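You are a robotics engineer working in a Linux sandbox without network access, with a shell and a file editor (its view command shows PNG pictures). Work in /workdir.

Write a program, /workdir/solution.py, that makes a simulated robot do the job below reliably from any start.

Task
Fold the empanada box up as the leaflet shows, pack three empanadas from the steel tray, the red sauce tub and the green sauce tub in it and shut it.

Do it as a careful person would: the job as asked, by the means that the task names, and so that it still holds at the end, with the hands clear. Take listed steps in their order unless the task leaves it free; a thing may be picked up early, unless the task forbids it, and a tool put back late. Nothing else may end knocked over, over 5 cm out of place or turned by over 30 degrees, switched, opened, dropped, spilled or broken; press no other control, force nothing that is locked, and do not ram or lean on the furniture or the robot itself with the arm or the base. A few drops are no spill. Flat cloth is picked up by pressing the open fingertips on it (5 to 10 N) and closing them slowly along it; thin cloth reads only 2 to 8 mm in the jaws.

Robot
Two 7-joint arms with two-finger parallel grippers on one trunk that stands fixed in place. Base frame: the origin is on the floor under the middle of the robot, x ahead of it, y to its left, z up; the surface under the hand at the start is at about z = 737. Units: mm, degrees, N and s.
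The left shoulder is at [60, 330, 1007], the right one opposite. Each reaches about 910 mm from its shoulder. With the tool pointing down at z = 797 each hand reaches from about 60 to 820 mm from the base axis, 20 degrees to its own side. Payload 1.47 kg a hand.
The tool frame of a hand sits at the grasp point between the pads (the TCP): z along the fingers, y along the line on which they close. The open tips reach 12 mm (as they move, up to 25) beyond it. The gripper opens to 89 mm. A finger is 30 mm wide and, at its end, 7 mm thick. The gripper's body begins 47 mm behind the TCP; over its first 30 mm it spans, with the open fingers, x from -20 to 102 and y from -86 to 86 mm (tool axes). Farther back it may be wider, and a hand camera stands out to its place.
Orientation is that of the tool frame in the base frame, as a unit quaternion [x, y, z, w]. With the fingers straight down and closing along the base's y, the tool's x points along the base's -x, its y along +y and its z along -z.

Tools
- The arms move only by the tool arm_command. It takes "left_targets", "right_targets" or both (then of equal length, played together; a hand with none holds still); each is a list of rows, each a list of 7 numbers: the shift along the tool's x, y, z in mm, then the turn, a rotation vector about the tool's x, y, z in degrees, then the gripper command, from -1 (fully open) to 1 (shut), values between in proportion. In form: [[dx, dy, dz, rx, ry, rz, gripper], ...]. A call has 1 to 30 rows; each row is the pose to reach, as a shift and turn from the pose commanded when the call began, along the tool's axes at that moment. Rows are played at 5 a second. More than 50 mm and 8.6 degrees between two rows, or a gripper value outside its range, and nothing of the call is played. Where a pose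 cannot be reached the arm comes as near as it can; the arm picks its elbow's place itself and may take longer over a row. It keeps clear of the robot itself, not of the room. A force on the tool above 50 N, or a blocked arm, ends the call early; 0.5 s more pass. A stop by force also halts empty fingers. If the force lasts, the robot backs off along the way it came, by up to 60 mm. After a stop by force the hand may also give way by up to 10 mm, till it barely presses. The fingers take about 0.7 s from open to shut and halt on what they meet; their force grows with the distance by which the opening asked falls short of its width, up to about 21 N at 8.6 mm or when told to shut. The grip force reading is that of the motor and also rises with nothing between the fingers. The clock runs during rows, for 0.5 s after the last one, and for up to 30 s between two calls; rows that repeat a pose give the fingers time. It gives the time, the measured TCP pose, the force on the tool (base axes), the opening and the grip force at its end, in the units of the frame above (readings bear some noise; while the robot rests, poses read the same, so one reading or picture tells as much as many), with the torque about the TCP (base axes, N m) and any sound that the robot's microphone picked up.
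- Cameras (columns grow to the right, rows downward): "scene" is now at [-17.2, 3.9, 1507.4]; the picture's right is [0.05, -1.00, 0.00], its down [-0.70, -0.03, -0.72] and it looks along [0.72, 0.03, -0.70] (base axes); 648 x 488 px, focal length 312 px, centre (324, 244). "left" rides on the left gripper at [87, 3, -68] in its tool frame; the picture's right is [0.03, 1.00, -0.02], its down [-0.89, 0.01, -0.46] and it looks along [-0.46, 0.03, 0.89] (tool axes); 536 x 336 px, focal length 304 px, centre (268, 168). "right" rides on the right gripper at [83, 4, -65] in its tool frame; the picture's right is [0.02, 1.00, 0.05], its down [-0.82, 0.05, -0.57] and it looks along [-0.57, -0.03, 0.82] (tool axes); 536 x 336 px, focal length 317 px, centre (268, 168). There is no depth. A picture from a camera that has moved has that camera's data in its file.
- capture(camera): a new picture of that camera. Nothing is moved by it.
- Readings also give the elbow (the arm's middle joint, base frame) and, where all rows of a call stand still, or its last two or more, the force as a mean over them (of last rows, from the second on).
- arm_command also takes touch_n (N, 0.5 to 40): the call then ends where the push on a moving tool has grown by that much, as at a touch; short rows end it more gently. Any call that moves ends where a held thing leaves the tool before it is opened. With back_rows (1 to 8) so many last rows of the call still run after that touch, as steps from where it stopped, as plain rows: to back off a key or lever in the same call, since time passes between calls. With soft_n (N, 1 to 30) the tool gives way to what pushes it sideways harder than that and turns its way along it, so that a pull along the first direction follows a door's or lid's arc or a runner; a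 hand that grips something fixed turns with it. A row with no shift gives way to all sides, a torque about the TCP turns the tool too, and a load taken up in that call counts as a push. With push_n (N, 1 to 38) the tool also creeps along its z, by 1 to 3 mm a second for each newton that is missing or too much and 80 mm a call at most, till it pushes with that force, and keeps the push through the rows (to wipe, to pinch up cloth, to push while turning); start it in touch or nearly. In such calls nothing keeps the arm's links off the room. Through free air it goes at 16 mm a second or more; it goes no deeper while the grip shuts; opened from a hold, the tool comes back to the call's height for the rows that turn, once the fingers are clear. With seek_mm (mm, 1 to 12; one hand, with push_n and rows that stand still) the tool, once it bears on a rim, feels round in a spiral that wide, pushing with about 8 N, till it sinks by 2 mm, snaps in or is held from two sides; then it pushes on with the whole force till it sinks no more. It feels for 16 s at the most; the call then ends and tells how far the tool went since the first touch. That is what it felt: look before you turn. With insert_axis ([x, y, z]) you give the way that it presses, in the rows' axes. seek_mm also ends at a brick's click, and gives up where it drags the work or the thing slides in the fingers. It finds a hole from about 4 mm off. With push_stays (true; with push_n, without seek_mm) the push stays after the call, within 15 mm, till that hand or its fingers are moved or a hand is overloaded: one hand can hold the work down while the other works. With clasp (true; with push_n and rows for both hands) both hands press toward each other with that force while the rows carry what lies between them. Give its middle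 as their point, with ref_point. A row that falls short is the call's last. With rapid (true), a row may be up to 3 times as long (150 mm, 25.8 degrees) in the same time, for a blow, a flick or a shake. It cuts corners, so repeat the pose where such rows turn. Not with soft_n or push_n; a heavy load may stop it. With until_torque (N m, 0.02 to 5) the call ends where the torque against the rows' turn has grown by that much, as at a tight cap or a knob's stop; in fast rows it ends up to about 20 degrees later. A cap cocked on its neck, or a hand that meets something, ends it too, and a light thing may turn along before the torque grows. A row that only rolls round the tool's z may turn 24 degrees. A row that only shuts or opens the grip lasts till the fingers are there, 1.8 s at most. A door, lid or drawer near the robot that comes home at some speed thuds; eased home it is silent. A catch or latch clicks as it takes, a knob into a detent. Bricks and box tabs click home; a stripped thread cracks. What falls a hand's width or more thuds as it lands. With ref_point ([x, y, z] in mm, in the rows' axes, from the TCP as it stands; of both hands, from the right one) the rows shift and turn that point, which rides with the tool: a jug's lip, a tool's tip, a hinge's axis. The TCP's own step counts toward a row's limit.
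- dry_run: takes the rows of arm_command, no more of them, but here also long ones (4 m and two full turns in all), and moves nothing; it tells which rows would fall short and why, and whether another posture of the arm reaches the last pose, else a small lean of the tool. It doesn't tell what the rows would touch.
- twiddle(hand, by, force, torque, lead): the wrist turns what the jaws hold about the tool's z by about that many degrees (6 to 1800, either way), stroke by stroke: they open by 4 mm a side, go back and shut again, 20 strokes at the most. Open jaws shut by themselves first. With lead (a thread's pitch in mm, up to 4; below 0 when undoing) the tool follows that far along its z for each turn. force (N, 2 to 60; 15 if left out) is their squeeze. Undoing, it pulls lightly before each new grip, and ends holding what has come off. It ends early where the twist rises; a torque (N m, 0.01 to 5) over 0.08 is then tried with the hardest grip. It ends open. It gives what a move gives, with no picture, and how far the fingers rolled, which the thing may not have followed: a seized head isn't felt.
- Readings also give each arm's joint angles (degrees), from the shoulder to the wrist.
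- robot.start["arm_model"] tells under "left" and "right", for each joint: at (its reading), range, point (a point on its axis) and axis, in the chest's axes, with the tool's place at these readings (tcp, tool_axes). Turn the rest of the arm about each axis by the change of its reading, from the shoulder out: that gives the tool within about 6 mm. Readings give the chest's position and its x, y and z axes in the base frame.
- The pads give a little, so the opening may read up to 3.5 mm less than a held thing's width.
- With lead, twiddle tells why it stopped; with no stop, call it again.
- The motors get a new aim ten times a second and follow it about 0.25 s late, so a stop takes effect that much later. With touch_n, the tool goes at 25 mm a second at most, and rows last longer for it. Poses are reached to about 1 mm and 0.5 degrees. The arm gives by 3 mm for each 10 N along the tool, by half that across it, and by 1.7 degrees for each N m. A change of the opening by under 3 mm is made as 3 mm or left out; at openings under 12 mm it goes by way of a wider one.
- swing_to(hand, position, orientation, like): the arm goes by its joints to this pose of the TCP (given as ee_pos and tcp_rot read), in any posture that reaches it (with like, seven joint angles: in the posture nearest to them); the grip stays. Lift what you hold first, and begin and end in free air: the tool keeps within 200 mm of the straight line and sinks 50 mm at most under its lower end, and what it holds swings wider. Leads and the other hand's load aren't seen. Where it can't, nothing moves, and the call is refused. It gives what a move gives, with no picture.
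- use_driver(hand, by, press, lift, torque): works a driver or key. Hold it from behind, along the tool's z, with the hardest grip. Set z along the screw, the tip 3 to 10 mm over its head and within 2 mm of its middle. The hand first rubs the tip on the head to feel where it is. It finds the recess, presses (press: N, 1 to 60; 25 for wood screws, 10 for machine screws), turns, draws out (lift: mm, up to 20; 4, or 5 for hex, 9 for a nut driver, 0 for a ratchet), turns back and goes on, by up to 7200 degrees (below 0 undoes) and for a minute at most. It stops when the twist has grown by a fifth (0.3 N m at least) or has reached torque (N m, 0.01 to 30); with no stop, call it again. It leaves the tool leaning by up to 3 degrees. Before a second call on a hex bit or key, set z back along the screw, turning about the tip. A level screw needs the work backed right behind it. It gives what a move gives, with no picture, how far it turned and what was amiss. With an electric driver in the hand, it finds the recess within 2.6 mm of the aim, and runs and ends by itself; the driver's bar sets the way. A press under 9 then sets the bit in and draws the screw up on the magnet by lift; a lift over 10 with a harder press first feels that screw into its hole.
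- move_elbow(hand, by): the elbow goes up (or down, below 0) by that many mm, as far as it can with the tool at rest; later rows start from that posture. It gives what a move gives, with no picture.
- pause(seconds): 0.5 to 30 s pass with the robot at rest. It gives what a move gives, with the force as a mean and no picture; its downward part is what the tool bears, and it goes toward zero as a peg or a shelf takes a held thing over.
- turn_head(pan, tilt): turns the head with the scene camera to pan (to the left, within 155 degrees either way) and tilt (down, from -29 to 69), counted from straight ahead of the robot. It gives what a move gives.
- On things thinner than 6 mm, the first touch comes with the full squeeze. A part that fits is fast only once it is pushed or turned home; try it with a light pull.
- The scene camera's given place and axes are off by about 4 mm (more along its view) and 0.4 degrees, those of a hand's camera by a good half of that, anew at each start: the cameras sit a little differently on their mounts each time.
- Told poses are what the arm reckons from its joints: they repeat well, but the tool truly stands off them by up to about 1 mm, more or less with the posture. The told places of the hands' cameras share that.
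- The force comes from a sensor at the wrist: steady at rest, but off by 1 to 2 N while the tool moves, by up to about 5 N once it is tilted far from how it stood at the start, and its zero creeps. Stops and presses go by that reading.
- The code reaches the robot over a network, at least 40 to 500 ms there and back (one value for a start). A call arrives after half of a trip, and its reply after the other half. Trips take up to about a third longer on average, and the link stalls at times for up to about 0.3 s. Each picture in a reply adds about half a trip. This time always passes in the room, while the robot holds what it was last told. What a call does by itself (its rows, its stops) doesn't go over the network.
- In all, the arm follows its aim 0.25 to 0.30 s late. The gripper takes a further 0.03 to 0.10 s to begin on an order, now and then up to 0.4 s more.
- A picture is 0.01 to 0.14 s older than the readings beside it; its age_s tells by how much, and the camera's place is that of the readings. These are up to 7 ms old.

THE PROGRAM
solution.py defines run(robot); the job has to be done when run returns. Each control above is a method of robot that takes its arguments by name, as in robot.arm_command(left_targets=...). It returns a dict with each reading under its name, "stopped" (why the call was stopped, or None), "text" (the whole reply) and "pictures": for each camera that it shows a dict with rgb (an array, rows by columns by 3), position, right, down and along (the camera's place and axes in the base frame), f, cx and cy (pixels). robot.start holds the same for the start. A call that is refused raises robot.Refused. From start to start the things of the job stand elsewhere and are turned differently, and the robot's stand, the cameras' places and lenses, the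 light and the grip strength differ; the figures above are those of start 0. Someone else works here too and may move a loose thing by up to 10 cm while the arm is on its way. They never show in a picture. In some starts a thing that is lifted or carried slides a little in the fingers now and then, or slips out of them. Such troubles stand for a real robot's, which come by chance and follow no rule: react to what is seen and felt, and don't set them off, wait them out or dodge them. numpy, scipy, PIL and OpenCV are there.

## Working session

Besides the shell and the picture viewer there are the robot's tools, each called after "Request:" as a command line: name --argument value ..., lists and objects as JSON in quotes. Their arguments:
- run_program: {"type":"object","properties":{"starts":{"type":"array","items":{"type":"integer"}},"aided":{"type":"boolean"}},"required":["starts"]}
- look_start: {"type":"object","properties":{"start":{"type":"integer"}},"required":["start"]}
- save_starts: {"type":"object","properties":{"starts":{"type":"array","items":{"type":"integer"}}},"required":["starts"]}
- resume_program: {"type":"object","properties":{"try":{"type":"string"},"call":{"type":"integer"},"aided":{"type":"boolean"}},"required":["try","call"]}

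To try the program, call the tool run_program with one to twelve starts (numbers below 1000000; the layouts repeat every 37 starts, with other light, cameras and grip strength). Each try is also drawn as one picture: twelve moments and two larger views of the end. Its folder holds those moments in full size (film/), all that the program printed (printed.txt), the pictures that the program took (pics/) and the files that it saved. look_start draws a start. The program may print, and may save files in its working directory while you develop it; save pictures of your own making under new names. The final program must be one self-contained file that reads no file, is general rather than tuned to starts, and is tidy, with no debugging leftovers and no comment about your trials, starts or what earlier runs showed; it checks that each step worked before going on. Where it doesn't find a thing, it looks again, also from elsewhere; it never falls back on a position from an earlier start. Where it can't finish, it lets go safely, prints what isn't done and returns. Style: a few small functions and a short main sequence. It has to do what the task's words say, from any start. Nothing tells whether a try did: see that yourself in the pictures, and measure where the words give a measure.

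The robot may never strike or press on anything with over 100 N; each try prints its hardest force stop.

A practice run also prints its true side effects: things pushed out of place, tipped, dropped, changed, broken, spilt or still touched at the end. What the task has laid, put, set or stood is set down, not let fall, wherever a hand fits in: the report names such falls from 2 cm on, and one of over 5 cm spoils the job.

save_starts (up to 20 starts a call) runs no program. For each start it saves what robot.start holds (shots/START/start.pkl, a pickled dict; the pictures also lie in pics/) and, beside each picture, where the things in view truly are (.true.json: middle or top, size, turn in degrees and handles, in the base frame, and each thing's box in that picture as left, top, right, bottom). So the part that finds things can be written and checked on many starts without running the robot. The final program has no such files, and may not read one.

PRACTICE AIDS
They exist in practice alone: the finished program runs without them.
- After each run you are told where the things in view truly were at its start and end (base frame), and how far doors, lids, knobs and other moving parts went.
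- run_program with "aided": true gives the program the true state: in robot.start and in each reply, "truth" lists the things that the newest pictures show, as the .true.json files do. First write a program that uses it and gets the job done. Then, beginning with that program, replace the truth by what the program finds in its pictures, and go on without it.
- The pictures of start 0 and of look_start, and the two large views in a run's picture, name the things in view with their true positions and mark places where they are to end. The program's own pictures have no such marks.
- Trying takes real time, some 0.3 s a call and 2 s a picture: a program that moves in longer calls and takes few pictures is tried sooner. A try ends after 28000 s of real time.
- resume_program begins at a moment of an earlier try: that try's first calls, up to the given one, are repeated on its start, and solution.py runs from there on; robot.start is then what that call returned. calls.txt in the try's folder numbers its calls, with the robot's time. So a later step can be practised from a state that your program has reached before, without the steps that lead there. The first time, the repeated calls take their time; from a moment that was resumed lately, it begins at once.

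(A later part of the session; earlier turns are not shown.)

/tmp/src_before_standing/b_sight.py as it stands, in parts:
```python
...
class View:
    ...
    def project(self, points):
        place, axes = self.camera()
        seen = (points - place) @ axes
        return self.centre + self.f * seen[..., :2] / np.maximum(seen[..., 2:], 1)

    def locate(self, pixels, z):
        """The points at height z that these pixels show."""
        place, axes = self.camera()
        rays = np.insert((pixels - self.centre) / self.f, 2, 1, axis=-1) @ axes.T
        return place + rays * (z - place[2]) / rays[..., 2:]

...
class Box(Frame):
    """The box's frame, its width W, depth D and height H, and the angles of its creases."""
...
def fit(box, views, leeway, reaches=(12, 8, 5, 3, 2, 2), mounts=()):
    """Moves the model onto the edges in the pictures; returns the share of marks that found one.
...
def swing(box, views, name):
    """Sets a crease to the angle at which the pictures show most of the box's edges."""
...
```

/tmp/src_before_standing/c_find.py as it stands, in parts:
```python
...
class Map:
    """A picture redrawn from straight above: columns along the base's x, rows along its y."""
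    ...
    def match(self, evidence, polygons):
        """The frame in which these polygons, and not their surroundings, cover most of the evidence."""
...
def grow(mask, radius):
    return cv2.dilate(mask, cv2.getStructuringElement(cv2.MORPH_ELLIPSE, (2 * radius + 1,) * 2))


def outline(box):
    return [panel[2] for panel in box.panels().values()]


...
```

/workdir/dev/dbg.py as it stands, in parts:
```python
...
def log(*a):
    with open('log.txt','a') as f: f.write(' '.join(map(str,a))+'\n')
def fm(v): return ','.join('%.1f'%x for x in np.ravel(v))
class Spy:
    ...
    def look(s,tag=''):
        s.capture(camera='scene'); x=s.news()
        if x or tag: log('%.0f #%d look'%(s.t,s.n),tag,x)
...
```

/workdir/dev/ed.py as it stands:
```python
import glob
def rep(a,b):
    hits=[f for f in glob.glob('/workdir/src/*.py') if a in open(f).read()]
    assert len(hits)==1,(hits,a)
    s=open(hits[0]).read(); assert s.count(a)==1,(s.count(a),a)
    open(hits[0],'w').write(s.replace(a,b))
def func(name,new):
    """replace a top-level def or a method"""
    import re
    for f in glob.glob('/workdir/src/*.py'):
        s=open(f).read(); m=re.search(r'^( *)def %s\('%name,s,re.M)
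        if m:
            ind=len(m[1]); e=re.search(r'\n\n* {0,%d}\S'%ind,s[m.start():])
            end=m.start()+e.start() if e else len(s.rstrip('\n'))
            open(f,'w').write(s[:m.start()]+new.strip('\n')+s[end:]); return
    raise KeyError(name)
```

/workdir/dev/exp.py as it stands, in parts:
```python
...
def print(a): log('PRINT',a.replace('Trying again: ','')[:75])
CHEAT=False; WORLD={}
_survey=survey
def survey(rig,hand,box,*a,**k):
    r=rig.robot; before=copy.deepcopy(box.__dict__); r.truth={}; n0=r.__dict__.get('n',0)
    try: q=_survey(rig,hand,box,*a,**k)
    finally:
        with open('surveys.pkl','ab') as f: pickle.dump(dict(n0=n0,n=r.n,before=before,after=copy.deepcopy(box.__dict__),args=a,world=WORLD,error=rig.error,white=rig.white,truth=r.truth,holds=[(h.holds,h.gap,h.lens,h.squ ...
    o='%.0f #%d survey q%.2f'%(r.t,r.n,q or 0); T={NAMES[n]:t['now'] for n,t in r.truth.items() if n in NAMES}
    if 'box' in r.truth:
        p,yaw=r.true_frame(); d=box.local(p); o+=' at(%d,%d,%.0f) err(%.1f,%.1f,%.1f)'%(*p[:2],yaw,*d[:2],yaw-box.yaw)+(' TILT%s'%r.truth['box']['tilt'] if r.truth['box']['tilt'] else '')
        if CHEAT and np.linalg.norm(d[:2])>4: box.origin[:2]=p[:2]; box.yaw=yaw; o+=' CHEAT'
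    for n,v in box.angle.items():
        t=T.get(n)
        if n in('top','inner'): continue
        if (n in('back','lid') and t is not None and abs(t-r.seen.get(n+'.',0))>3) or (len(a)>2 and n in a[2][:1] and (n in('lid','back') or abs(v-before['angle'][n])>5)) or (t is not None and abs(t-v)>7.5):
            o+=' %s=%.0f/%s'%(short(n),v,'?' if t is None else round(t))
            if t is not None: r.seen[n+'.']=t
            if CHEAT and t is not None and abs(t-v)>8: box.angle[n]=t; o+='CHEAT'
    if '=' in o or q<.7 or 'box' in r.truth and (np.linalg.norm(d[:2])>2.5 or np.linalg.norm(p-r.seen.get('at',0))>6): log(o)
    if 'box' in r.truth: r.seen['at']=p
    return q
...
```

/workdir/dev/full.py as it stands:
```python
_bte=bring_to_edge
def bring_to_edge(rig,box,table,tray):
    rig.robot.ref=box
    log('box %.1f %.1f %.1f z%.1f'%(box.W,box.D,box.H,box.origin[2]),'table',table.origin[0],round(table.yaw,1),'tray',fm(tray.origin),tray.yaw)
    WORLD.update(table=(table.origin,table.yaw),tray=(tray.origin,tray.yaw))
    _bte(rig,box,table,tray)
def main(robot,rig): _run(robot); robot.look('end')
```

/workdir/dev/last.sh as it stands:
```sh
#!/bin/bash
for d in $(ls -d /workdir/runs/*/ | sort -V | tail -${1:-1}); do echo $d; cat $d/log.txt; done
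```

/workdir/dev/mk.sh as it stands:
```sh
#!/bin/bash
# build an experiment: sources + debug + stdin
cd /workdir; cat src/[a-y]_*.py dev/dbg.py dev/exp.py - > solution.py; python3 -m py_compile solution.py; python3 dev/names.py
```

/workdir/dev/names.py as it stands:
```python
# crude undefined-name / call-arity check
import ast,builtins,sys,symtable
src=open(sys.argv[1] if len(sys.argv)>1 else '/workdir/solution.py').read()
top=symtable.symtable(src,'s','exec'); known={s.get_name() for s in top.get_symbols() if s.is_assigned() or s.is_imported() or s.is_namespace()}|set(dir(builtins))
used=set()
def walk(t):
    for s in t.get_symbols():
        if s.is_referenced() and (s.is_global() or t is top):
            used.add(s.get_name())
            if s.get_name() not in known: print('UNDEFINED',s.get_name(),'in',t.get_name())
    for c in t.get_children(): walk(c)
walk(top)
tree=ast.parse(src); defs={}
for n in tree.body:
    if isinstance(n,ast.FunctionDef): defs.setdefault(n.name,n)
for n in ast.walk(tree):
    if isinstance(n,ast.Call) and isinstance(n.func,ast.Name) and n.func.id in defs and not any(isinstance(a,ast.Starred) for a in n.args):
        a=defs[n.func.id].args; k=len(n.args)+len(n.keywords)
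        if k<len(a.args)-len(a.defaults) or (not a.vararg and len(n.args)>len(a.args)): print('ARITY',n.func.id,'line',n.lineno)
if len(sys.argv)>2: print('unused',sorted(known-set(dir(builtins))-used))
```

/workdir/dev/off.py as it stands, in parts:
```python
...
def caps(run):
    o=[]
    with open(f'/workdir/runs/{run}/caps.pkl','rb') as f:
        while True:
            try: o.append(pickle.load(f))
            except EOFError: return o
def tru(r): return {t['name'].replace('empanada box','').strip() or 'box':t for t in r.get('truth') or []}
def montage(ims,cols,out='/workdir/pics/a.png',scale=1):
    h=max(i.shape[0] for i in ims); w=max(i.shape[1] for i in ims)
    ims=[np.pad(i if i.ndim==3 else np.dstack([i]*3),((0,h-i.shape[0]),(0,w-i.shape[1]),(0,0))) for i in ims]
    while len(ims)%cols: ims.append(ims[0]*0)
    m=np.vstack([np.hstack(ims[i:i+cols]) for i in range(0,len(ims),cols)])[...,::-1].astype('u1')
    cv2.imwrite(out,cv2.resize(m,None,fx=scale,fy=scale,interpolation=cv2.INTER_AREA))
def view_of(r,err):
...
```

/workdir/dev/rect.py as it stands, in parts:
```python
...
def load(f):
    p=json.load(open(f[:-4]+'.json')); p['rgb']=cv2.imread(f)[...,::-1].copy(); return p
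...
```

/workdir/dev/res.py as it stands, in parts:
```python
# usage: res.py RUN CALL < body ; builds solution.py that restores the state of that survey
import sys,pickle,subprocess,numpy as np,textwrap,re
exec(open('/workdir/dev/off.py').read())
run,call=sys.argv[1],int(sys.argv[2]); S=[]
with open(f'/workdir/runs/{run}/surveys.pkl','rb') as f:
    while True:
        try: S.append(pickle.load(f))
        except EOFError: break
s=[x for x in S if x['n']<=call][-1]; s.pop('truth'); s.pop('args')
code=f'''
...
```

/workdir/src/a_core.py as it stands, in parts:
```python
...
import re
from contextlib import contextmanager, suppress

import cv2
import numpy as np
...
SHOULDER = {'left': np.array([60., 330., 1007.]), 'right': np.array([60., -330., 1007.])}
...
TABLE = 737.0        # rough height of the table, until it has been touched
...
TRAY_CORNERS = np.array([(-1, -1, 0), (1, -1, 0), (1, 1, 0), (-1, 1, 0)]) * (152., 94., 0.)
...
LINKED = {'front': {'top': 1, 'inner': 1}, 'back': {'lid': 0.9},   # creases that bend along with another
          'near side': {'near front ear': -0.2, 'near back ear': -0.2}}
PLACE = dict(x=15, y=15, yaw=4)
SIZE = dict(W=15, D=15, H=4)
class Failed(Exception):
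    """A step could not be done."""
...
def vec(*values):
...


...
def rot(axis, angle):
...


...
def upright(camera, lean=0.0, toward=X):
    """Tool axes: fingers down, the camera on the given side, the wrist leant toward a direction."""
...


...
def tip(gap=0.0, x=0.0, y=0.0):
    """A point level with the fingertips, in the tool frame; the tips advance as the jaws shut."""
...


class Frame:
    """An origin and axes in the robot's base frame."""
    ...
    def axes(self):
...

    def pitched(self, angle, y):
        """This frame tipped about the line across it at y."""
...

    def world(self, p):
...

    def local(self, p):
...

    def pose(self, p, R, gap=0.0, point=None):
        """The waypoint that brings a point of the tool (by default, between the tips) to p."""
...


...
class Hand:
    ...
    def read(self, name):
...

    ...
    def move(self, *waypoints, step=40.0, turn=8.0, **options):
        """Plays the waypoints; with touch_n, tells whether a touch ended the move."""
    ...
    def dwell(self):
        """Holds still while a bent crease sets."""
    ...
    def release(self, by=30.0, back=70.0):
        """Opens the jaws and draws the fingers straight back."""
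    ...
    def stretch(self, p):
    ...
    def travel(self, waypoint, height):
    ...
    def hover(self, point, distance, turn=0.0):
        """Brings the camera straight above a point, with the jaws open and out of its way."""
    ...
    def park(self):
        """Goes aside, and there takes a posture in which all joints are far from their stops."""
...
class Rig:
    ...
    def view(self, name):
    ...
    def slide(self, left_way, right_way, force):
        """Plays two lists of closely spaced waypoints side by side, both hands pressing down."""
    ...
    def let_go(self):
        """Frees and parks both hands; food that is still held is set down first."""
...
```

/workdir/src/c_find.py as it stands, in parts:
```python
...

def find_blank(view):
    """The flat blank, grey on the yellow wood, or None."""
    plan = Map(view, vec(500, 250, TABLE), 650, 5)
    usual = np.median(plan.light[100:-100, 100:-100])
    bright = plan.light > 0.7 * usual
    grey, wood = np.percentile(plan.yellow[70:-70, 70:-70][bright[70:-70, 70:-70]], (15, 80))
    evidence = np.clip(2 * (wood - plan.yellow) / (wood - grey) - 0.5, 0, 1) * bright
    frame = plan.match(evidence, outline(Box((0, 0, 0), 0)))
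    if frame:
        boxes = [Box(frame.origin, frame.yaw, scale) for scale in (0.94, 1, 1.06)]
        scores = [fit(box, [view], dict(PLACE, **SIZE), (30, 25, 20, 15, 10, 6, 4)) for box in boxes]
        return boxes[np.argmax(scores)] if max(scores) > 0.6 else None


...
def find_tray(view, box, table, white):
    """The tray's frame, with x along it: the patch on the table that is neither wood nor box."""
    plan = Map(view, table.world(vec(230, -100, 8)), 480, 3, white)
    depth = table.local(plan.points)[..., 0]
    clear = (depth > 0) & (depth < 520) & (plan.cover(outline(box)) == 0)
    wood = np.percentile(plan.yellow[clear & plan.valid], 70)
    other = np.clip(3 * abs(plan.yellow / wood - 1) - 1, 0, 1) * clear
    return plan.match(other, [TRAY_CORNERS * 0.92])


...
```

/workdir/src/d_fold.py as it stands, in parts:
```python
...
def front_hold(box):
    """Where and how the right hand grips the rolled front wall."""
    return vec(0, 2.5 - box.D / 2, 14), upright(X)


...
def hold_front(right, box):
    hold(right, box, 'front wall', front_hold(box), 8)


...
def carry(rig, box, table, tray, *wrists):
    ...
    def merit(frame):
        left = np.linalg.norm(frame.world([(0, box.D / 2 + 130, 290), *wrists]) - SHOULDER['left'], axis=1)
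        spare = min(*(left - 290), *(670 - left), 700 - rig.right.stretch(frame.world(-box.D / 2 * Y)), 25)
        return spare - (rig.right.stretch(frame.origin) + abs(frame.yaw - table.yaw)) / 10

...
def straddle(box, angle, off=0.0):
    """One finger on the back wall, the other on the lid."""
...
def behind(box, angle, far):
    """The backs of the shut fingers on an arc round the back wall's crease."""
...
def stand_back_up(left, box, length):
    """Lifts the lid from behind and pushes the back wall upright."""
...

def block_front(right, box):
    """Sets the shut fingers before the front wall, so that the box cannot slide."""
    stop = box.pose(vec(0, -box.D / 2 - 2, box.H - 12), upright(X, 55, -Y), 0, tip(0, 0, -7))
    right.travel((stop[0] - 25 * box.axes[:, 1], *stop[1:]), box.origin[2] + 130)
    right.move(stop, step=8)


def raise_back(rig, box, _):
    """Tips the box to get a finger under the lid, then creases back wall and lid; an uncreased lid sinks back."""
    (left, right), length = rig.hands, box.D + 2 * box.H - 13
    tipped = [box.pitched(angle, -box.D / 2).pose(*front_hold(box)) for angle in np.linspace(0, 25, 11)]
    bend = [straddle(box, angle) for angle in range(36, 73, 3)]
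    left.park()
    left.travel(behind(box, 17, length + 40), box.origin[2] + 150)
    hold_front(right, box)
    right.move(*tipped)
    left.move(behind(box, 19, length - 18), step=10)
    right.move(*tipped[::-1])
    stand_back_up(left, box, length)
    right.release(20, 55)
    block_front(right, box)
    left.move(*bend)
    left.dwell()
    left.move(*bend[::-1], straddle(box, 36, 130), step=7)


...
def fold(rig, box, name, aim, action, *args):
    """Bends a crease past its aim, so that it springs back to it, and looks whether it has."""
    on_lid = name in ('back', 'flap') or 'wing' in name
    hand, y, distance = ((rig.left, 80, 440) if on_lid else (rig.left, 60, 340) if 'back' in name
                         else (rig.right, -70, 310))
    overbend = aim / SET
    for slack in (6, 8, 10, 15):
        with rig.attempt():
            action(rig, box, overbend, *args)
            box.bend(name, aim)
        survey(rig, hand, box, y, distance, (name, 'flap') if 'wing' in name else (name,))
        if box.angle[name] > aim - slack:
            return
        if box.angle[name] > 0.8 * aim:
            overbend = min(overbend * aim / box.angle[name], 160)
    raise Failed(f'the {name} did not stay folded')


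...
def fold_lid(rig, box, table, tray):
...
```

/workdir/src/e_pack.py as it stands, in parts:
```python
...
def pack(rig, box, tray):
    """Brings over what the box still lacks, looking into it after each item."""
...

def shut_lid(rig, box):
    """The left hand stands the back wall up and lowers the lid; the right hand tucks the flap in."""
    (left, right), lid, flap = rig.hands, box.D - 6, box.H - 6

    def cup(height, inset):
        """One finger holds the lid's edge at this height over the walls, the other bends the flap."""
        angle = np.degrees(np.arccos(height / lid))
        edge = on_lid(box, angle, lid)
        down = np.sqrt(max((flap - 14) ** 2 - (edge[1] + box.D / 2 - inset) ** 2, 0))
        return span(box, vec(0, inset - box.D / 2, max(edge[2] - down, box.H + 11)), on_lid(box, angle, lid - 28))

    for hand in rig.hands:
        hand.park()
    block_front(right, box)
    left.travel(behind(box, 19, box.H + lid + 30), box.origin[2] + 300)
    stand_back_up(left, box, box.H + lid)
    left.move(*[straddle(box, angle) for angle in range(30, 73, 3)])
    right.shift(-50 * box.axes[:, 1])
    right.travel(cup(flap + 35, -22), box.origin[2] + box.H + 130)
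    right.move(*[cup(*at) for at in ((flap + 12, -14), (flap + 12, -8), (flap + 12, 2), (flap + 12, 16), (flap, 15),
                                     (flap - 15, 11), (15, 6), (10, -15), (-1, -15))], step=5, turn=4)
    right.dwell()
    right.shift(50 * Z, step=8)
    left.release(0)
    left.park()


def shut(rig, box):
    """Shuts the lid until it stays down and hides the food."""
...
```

View /workdir/runs/067_start3/film.png

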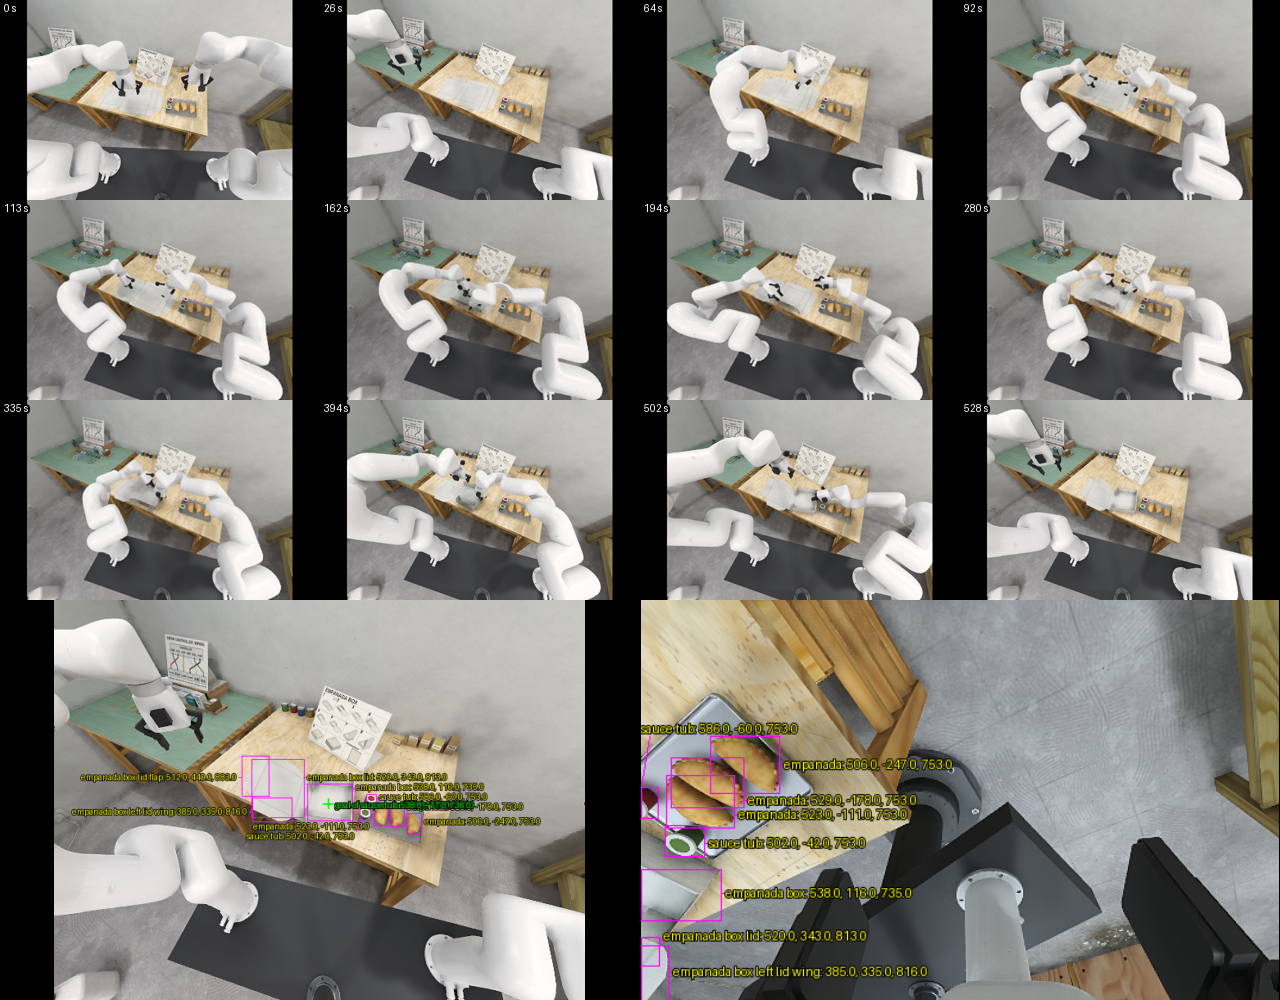

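```bash
cd /workdir && python3 - <<'E'
exec(open('dev/ed.py').read())
rep("return vec(0, 2.5 - box.D / 2, 14), upright(X)","return vec(0, 2.5 - box.D / 2, box.H - 22), upright(X)")
rep("front_hold(box), 8)","front_hold(box), 8.5)")
func('raise_back','''
def raise_back(rig, box, _):
    """Tips the box to get a finger under the lid, then creases back wall and lid; an uncreased lid sinks back."""
    (left, right), length = rig.hands, box.D + 2 * box.H - 13
    tipped = [box.pitched(angle, -box.D / 2).pose(*front_hold(box)) for angle in np.linspace(0, 25, 11)]
    bend = [straddle(box, angle) for angle in range(30, 67, 3)]
    left.park()
    left.travel(behind(box, 17, length + 40), box.origin[2] + 150)
    hold_front(right, box)
    right.move(*tipped)
    left.move(behind(box, 19, length - 18), step=10)
    right.move(*tipped[::-1])
    stand_back_up(left, box, length)
    lean_away(right, box)
    left.move(*bend)
    left.dwell()
    left.move(*bend[::-1], straddle(box, 30, 130), step=7)
''')
rep('''def block_front(right, box):
    """Sets the shut fingers before the front wall, so that the box cannot slide."""
    stop = box.pose(vec(0, -box.D / 2 - 2, box.H - 12), upright(X, 55, -Y), 0, tip(0, 0, -7))
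    right.travel((stop[0] - 25 * box.axes[:, 1], *stop[1:]), box.origin[2] + 130)
    right.move(stop, step=8)
''','''def lean_away(right, box):
    """Opens the hold on the front wall and leans out of the lid's way; the outer finger keeps the box from sliding."""
    right.holds = None
    right.move(*[box.pose(vec(0, -1 - box.D / 2, box.H - 22), upright(X, lean, -Y), gap, tip(gap, 0, gap / 2))
                 for lean, gap in ((0, 7), (0, 16), (15, 24), (30, 28), (44, 28))], step=3, turn=4)
''')
rep('''def shut_lid(rig, box):''','''def block_front(right, box):
    """Sets the shut fingers before the front wall, so that the box cannot slide."""
    stop = box.pose(vec(0, -box.D / 2 - 2, box.H - 12), upright(X, 55, -Y), 0, tip(0, 0, -7))
    right.travel((stop[0] - 25 * box.axes[:, 1], *stop[1:]), box.origin[2] + 130)
    right.move(stop, step=8)


def shut_lid(rig, box):''')
rep('''        spare = min(*(left - 290), *(670 - left), 700 - rig.right.stretch(frame.world(-box.D / 2 * Y)), 25)
''','''        right = np.linalg.norm(frame.world((0, -box.D / 2 - 240, 200)) - SHOULDER['right'])
        spare = min(*(left - 290), *(670 - left), right - 280, 700 - rig.right.stretch(frame.world(-box.D / 2 * Y)), 25)
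''')
func('find_blank','''
def find_card(view, box):
    """Roughly where the box, shaped as it is now, shows grey on the yellow wood; or None."""
    plan = Map(view, vec(500, 250, box.origin[2]), 650, 5)
    usual = np.median(plan.light[100:-100, 100:-100])
    bright = plan.light > 0.7 * usual
    grey, wood = np.percentile(plan.yellow[70:-70, 70:-70][bright[70:-70, 70:-70]], (15, 80))
    evidence = np.clip(2 * (wood - plan.yellow) / (wood - grey) - 0.5, 0, 1) * bright
    return plan.match(evidence, [box.local(view.locate(view.project(panel), box.origin[2])) for panel in outline(box)])


def find_blank(view):
    """The flat blank, or None."""
    frame = find_card(view, Box((500, 250, TABLE), 0))
    if frame:
        boxes = [Box(frame.origin, frame.yaw, scale) for scale in (0.94, 1, 1.06)]
        scores = [fit(box, [view], dict(PLACE, **SIZE), (30, 25, 20, 15, 10, 6, 4)) for box in boxes]
        return boxes[np.argmax(scores)] if max(scores) > 0.6 else None
''')
E
cat > dev/t_lost.py <<'E'
exec(open('/workdir/dev/off.py').read())
import copy
def surveys(run):
    S=[]
    with open(f'/workdir/runs/{run}/surveys.pkl','rb') as f:
        while True:
            try: S.append(pickle.load(f))
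            except EOFError: return S
if __name__=='__main__':
  ims=[]
  for run in ('067_start3','067_start5','067_start8'):
    s=surveys(run)[-1]; n,_,r=caps(run)[-1]; v=view_of(r,s['error'])
    box=Box((0,0,0),0); box.__dict__.update(copy.deepcopy(s['before']))
    t=tru(r)['box']; t0=time.time(); f=find_card(v,box)
    print(run,box.origin,box.yaw,box.angle['back'],'->',f and (f.origin,f.yaw),t['centre'],t['yaw'],time.time()-t0)
    ims.append(v.rgb)
  montage(ims,3)
E
python3 dev/t_lost.py
```

```text
067_start3 [530.2 167.1 734.4] 5.3314133043304714 38.0 -> (array([540. , 105. , 734.4]), 9) [538.0, 116.0, 735.0] 5.0 0.3272891044616699
067_start5 [368.1 296.3 732.6] 11.33642153821673 0.0 -> (array([400. , 230. , 732.6]), 42) [387.0, 245.0, 734.0] 48.0 0.21686244010925293
067_start8 [343.1 165.5 732.8] -10.937926398772367 0.0 -> (array([300. ,  75. , 732.8]), 0) [302.0, 82.0, 734.0] 4.0 0.24063801765441895
```

View /workdir/pics/a.png

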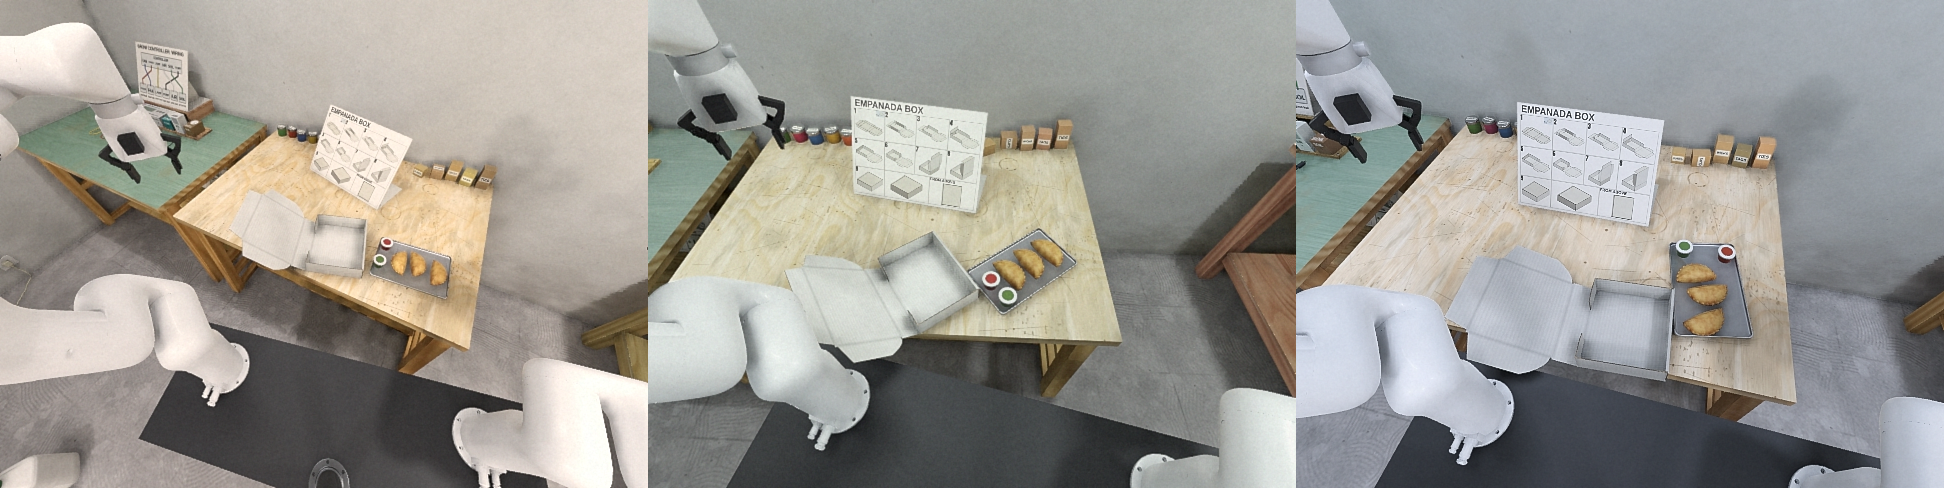

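```bash
cd /workdir && python3 - <<'E'
exec(open('dev/ed.py').read())
func('match','''
    def match(self, evidence, polygons, near, shift=650, turn=90):
        """The frame, near a given one, in which the polygons and not their surroundings cover most evidence."""
        size = int(np.linalg.norm(np.vstack(polygons), axis=1).max() / self.step) + 6
        allowed = np.linalg.norm(self.points - near.origin, axis=2) < shift
        tries = []
        for yaw in near.yaw + np.arange(-turn, turn, 3):
            inside = np.zeros((2 * size + 1,) * 2, np.float32)
            for corners in polygons:
                cv2.fillPoly(inside, [np.round(corners @ rot(Z, yaw)[:2].T / self.step + size).astype(np.int32)], 1)
            around = grow(inside, 20 // self.step) - inside
            score = cv2.filter2D(evidence, -1, inside / inside.sum() - around / around.sum())
            _, best, _, cell = cv2.minMaxLoc(score * allowed)
            tries.append((best, yaw, cell))
        best, yaw, cell = max(tries)
        return Frame(self.world(cell), yaw) if best > 0.35 else None
''')
rep("def find_card(view, box):","def find_card(view, box, *leeway):")
rep("""    return plan.match(evidence, [box.local(view.locate(view.project(panel), box.origin[2])) for panel in outline(box)])
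""","""    shape = [box.local(view.locate(view.project(panel), box.origin[2])) for panel in outline(box)]
    return plan.match(evidence, shape, box, *leeway)
""")
rep("return plan.match(other, [TRAY_CORNERS * 0.92])","return plan.match(other, [TRAY_CORNERS * 0.92], table)")
rep("from contextlib import contextmanager, suppress\n","from contextlib import contextmanager, suppress\nfrom copy import deepcopy\n")
func('survey','''
def refit(box, views, creases):
    """Fits the box's place and angles to the pictures; the named creases may stand at any angle."""
    fit(box, views, PLACE, (25, 18, 12, 8, 5))
    for name in creases:
        swing(box, views, name)
    bent = {name: 6 if name in creases else 3 for name, angle in box.angle.items()
            if angle and name not in LINKED['front']}
    return fit(box, views, dict(PLACE, **bent))


def survey(rig, hand, box, y=0.0, distance=310, creases=()):
    """Looks at the box from above its point at y; if it has moved, clears the view and searches for it."""
    expected = deepcopy(box)
    for turn in (0, 0, 40):
        with suppress(Failed):
            hand.hover(box.world(vec(20, y, 0)), distance, turn)
        if refit(box, [rig.view(hand.side), rig.view('scene')], creases) > 0.62:
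            return
        rig.let_go()
        frame = find_card(rig.view('scene'), expected, 150, 45) or expected
        box.origin, box.yaw, box.angle = frame.origin.copy(), frame.yaw, dict(expected.angle)
    raise Failed('the box was not found again')
''')
rep("""        survey(rig, hand, box, y, distance, (name, 'flap') if 'wing' in name else (name,))
""","""        survey(rig, hand, box, y, distance, (name, 'lid') if name == 'back' else (name,))
""")
s=open('dev/dbg.py').read()
s=s.replace("_survey=survey\n","""_refit=refit; QS=[]
def refit(*a): QS.append(_refit(*a)); return QS[-1]
_survey=survey
""").replace("    try: q=_survey(rig,hand,box,*a,**k)\n    finally:\n","    QS.clear()\n    try: _survey(rig,hand,box,*a,**k); q=QS[-1]\n    finally:\n        if len(QS)>1: log('#%d LOST'%n0,fm(np.array(QS)*10))\n")
open('dev/dbg.py','w').write(s)
E
python3 dev/res.py 067_start8 172 <<'E'
right.release(); fold_lid(rig,box,table,tray); robot.look('lid'); pack(rig,box,tray); robot.look('packed'); shut(rig,box); rig.let_go(); robot.look('end')
E
```

```text
(no output)
```

Request:
resume_program --try "067_start8" --call 172 --aided true

```text
start 8: the program ran to its end; ended at 384 s after 17 calls; force stops 0; side effects: eb box front is still touched; eb box inner is still touched; picture: runs/068_start8/film.png
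truly, at the start (base frame, mm): empanada box middle [432.0, 319.0, 734.0], turned 19.0 degrees; empanada middle [499.0, -57.0, 751.0], turned -72.0 degrees; empanada box inside top [432.0, 320.0, 735.0], turned 19.0 degrees; empanada middle [440.0, -97.0, 751.0], turned 110.0 degrees; empanada middle [361.0, -97.0, 751.0], turned 124.0 degrees; sauce tub middle [572.0, -132.0, 752.0], turned -146.0 degrees; sauce tub middle [565.0, -18.0, 752.0], turned -107.0 degrees; steel tray middle [469.0, -91.0, 739.0], turned 101.0 degrees; empanada box front wall middle [473.0, 198.0, 734.0], turned to -0.0 degrees (shut 90.0, open 0.0); empanada box right side middle [554.0, 360.0, 734.0], turned to 0.0 degrees (shut 90.0, open 0.0); empanada box wall top middle [483.0, 168.0, 734.0], turned to -0.0 degrees (shut 90.0, open 0.0); empanada box left side middle [310.0, 278.0, 734.0], turned to 0.0 degrees (shut 90.0, open 0.0); empanada box back wall middle [391.0, 441.0, 734.0], turned to -0.0 degrees (shut 90.0, open 0.0); empanada box right front ear middle [594.0, 243.0, 734.0], turned to -0.0 degrees (shut 90.0, open 0.0); empanada box inner wall middle [493.0, 138.0, 734.0], turned to -0.0 degrees (shut 90.0, open 0.0); empanada box left front ear middle [350.0, 160.0, 734.0], turned to -0.0 degrees (shut 90.0, open 0.0)
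truly, at the end (base frame, mm): empanada box middle [368.0, 165.0, 735.0], turned -5.0 degrees; empanada middle [499.0, -57.0, 751.0], turned -72.0 degrees; empanada box inside top [368.0, 166.0, 736.0], turned -5.0 degrees; empanada middle [440.0, -97.0, 751.0], turned 110.0 degrees; empanada middle [361.0, -97.0, 751.0], turned 124.0 degrees; sauce tub middle [572.0, -132.0, 752.0], turned -146.0 degrees; empanada box wall top middle [359.0, 69.0, 794.0], turned to 87.5 degrees (shut 90.0, open 0.0); empanada box inner wall middle [359.0, 71.0, 765.0], turned to 93.0 degrees (shut 90.0, open 0.0); empanada box front wall middle [359.0, 66.0, 764.0], turned to 89.6 degrees (shut 90.0, open 0.0); empanada box right front ear middle [431.0, 62.0, 764.0], turned to 89.6 degrees (shut 90.0, open 0.0); empanada box left side middle [269.0, 174.0, 764.0], turned to 89.8 degrees (shut 90.0, open 0.0); empanada box right side middle [467.0, 155.0, 764.0], turned to 89.8 degrees (shut 90.0, open 0.0); steel tray middle [469.0, -91.0, 739.0], turned 101.0 degrees; empanada box left back ear middle [307.0, 268.0, 763.0], turned to 89.5 degrees (shut 90.0, open 0.0); empanada box back wall middle [380.0, 292.0, 734.0], turned to 0.1 degrees (shut 90.0, open 0.0); empanada box right back ear middle [480.0, 281.0, 763.0], turned to -1.4 degrees (shut 90.0, open 0.0)
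truly, parts that move: empanada box front wall turns from 90 (shut) to 0 (open) degrees: -0 at the start, -9.7 to 90.4 on the way, 89.6 at the end; empanada box right side turns from 90 (shut) to 0 (open) degrees: 0 at the start, -0.2 to 143.9 on the way, 89.8 at the end; empanada box wall top turns from 90 (shut) to 0 (open) degrees: -0 at the start, -3 to 93.3 on the way, 87.5 at the end; empanada box left side turns from 90 (shut) to 0 (open) degrees: 0 at the start, 0 to 150.8 on the way, 89.8 at the end; empanada box back wall turns from 90 (shut) to 0 (open) degrees: -0 at the start, -4.7 to 9.7 on the way, 0.1 at the end; empanada box right front ear turns from 90 (shut) to 0 (open) degrees: -0 at the start, -3.9 to 147.6 on the way, 89.6 at the end; empanada box inner wall turns from 90 (shut) to 0 (open) degrees: -0 at the start, -2.4 to 101.8 on the way, 93 at the end; empanada box left front ear turns from 90 (shut) to 0 (open) degrees: -0 at the start, -29.7 to 148.3 on the way, 89.6 at the end
```

```bash
cd /workdir && dev/last.sh 1 | cut -c1-190
```

```text
/workdir/runs/068_start8/
#186 FAIL main:1443 > fold_lid:1107 > carry:866 > survey:1394 TypeError("'<' not supported between instances of 'NoneType' and 'float'")
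left [ 342.  255. 1069.] J [-126.   67.  158.  151.  -33.   72.   30.] F [-0.5 -0.2 -0.5]
right [359.  69. 793.] J [-10.  49.  70. 118. -56.  58.  96.] F [ 0.1  0.6 -0.2]
382 #189 look end box(368,165,735)y-5 t0 fw=90 iw=93 lbe=90 ls=90 rbe=-1 rfe=90 rs=90 wt=88
pinches 6.8
```

```bash
cd /workdir && grep -n "_survey" dev/dbg.py dev/exp.py; python3 - <<'E'
s=open('dev/exp.py').read()
s=s.replace("_survey=survey\n","""_refit=refit; QS=[]
def refit(*a): QS.append(_refit(*a)); return QS[-1]
_survey=survey
""").replace("    try: q=_survey(rig,hand,box,*a,**k)\n    finally:\n","    QS.clear()\n    try: _survey(rig,hand,box,*a,**k); q=QS[-1]\n    finally:\n        if len(QS)>1: log('#%d LOST'%n0,fm(np.array(QS)*10))\n")
open('dev/exp.py','w').write(s)
E
grep -c QS dev/exp.py
cat > dev/rest.py <<'E'
right.release(); fold_lid(rig,box,table,tray); robot.look('lid'); pack(rig,box,tray); robot.look('packed'); shut(rig,box); rig.let_go(); robot.look('end')
E
python3 dev/res.py 067_start8 172 < dev/rest.py
```

```text
dev/exp.py:6:_survey=survey
dev/exp.py:9:    try: q=_survey(rig,hand,box,*a,**k)
5
```

Request:
resume_program --try "067_start8" --call 172 --aided true

```text
start 8: the program ran to its end; ended at 959 s after 322 calls; force stops 0; side effects: none; picture: runs/069_start8/film.png
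truly, at the start (base frame, mm): empanada box middle [432.0, 319.0, 734.0], turned 19.0 degrees; empanada middle [499.0, -57.0, 751.0], turned -72.0 degrees; empanada box inside top [432.0, 320.0, 735.0], turned 19.0 degrees; empanada middle [440.0, -97.0, 751.0], turned 110.0 degrees; empanada middle [361.0, -97.0, 751.0], turned 124.0 degrees; sauce tub middle [572.0, -132.0, 752.0], turned -146.0 degrees; sauce tub middle [565.0, -18.0, 752.0], turned -107.0 degrees; steel tray middle [469.0, -91.0, 739.0], turned 101.0 degrees; empanada box front wall middle [473.0, 198.0, 734.0], turned to -0.0 degrees (shut 90.0, open 0.0); empanada box right side middle [554.0, 360.0, 734.0], turned to 0.0 degrees (shut 90.0, open 0.0); empanada box wall top middle [483.0, 168.0, 734.0], turned to -0.0 degrees (shut 90.0, open 0.0); empanada box left side middle [310.0, 278.0, 734.0], turned to 0.0 degrees (shut 90.0, open 0.0); empanada box back wall middle [391.0, 441.0, 734.0], turned to -0.0 degrees (shut 90.0, open 0.0); empanada box right front ear middle [594.0, 243.0, 734.0], turned to -0.0 degrees (shut 90.0, open 0.0); empanada box inner wall middle [493.0, 138.0, 734.0], turned to -0.0 degrees (shut 90.0, open 0.0); empanada box left front ear middle [350.0, 160.0, 734.0], turned to -0.0 degrees (shut 90.0, open 0.0)
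truly, at the end (base frame, mm): empanada box middle [367.0, 168.0, 734.0], turned -5.0 degrees; empanada box inside top [367.0, 170.0, 735.0], turned -5.0 degrees; empanada middle [306.0, 148.0, 749.0], turned -97.0 degrees
truly, parts that move: empanada box front wall turns from 90 (shut) to 0 (open) degrees: -0 at the start, -0 to 90.4 on the way, 89.5 at the end; empanada box right side turns from 90 (shut) to 0 (open) degrees: 0 at the start, 0 to 89.9 on the way, 89.8 at the end; empanada box wall top turns from 90 (shut) to 0 (open) degrees: -0 at the start, -0 to 87.8 on the way, 86.1 at the end; empanada box left side turns from 90 (shut) to 0 (open) degrees: 0 at the start, 0 to 90.1 on the way, 90.1 at the end; empanada box back wall turns from 90 (shut) to 0 (open) degrees: -0 at the start, -4.7 to 90.4 on the way, 88 at the end; empanada box right front ear turns from 90 (shut) to 0 (open) degrees: -0 at the start, -0 to 89.9 on the way, 89.6 at the end; empanada box inner wall turns from 90 (shut) to 0 (open) degrees: -0 at the start, -0 to 93.7 on the way, 93.2 at the end; empanada box left front ear turns from 90 (shut) to 0 (open) degrees: -0 at the start, -0 to 89.9 on the way, 89.6 at the end
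```

```bash
cd /workdir && dev/last.sh 1 | cut -c1-190
```

```text
/workdir/runs/069_start8/
384 #186 survey q0.96 at(367,165,-5) err(-0.3,-0.9,0.2)
469 #216 survey q0.92 at(368,165,-5) err(0.3,-1.6,0.1) back=37/?
481 #224 survey q0.91 at(368,181,-11) err(0.6,-2.3,-0.1)
518 #240 survey q0.87 at(367,181,-11) err(-0.2,-2.2,-0.1) back=35/36 flap=0/-31
556 #256 survey q0.86 at(367,181,-11) err(-0.7,-2.5,0.0) flap=0/-31
618 #287 survey q0.90 at(367,165,-5) err(-0.7,-3.8,-0.2)
622 #290 look lid bw=33 box(367,165,734)y-5 t0 fw=90 iw=93 lbe=89 llw=93 ls=90 lf=57 rbe=89 rfe=90 rs=90 wt=86
640 #299 survey q0.89 at(367,165,-5) err(0.0,-3.3,-0.4)
680 #325 survey q0.90 at(367,165,-5) err(0.1,-3.5,-0.4)
723 #352 survey q0.89 at(367,165,-5) err(0.3,-3.5,-0.3)
#361 take empanada room 51.2,0.0 err 0.5,-1.2 w3.6 tip -0.0,-12.5,12.1 7.509575957887847 stopped in row 8 (ri -0.5,0.1,-0.9
PRINT a finger did not get down beside the empanada.
761 #377 survey q0.91 at(367,165,-5) err(0.4,-3.2,-0.3)
802 #403 survey q0.91 at(367,165,-5) err(0.2,-3.5,-0.3)
834 #426 survey q0.92 at(367,165,-5) err(0.4,-3.5,-0.4)
868 #449 survey q0.91 at(367,165,-5) err(0.3,-3.6,-0.3)
871 #453 look packed rlw=93
944 #482 survey q0.96 at(367,168,-5) err(0.2,-2.6,-0.0) back=89/88 lid=88/92
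959 #494 look end bw=88 box(367,168,734)y-5 t0 lbe=90 l=92 lf=88 rbe=90
pinches 6.8 6.8 1.9 1.9 1.9 1.9 6.8 3N 8N 7N 10N 11N
```

```bash
cd /workdir && cat > dev/show.py <<'E'
# show.py RUN n1 n2 ... : pictures of the captures at or before these calls
exec(open('/workdir/dev/off.py').read())
C=caps(sys.argv[1]); ims=[]
for a in sys.argv[2:]:
    n,_,r=[c for c in C if c[0]<=int(a)][-1]; k,p=list(r['pictures'].items())[0]; im=p['rgb'].copy()
    if k=='scene': im=cv2.resize(im[90:350,130:545],(536,336))
    cv2.putText(im,'%d %s'%(n,k),(4,16),0,.55,(255,0,255),2); ims.append(im)
montage(ims,min(3,len(ims)) if len(ims)!=4 else 2)
E
python3 dev/show.py 069_start8 239 240 279 280 450 481
```

```text
(no output)
```

View /workdir/pics/a.png

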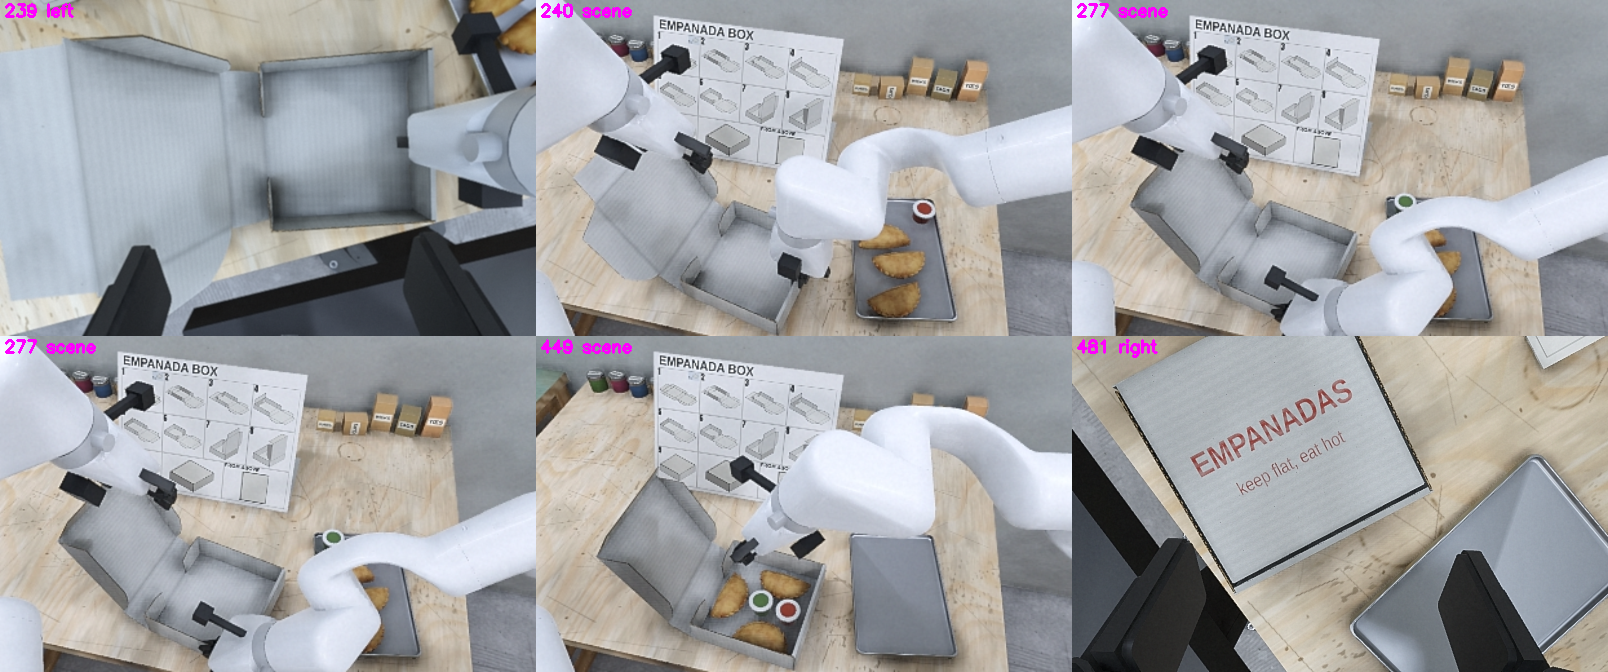

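```bash
cd /workdir && python3 - <<'E'
exec(open('dev/ed.py').read())
rep("""        survey(rig, hand, box, y, distance, (name, 'lid') if name == 'back' else (name,))
""","""        survey(rig, hand, box, y, distance, [name] + ['lid'] * (name == 'back') + ['flap'] * ('wing' in name))
""")
E
dev/mk.sh < dev/full.py
```

```text
(no output)
```

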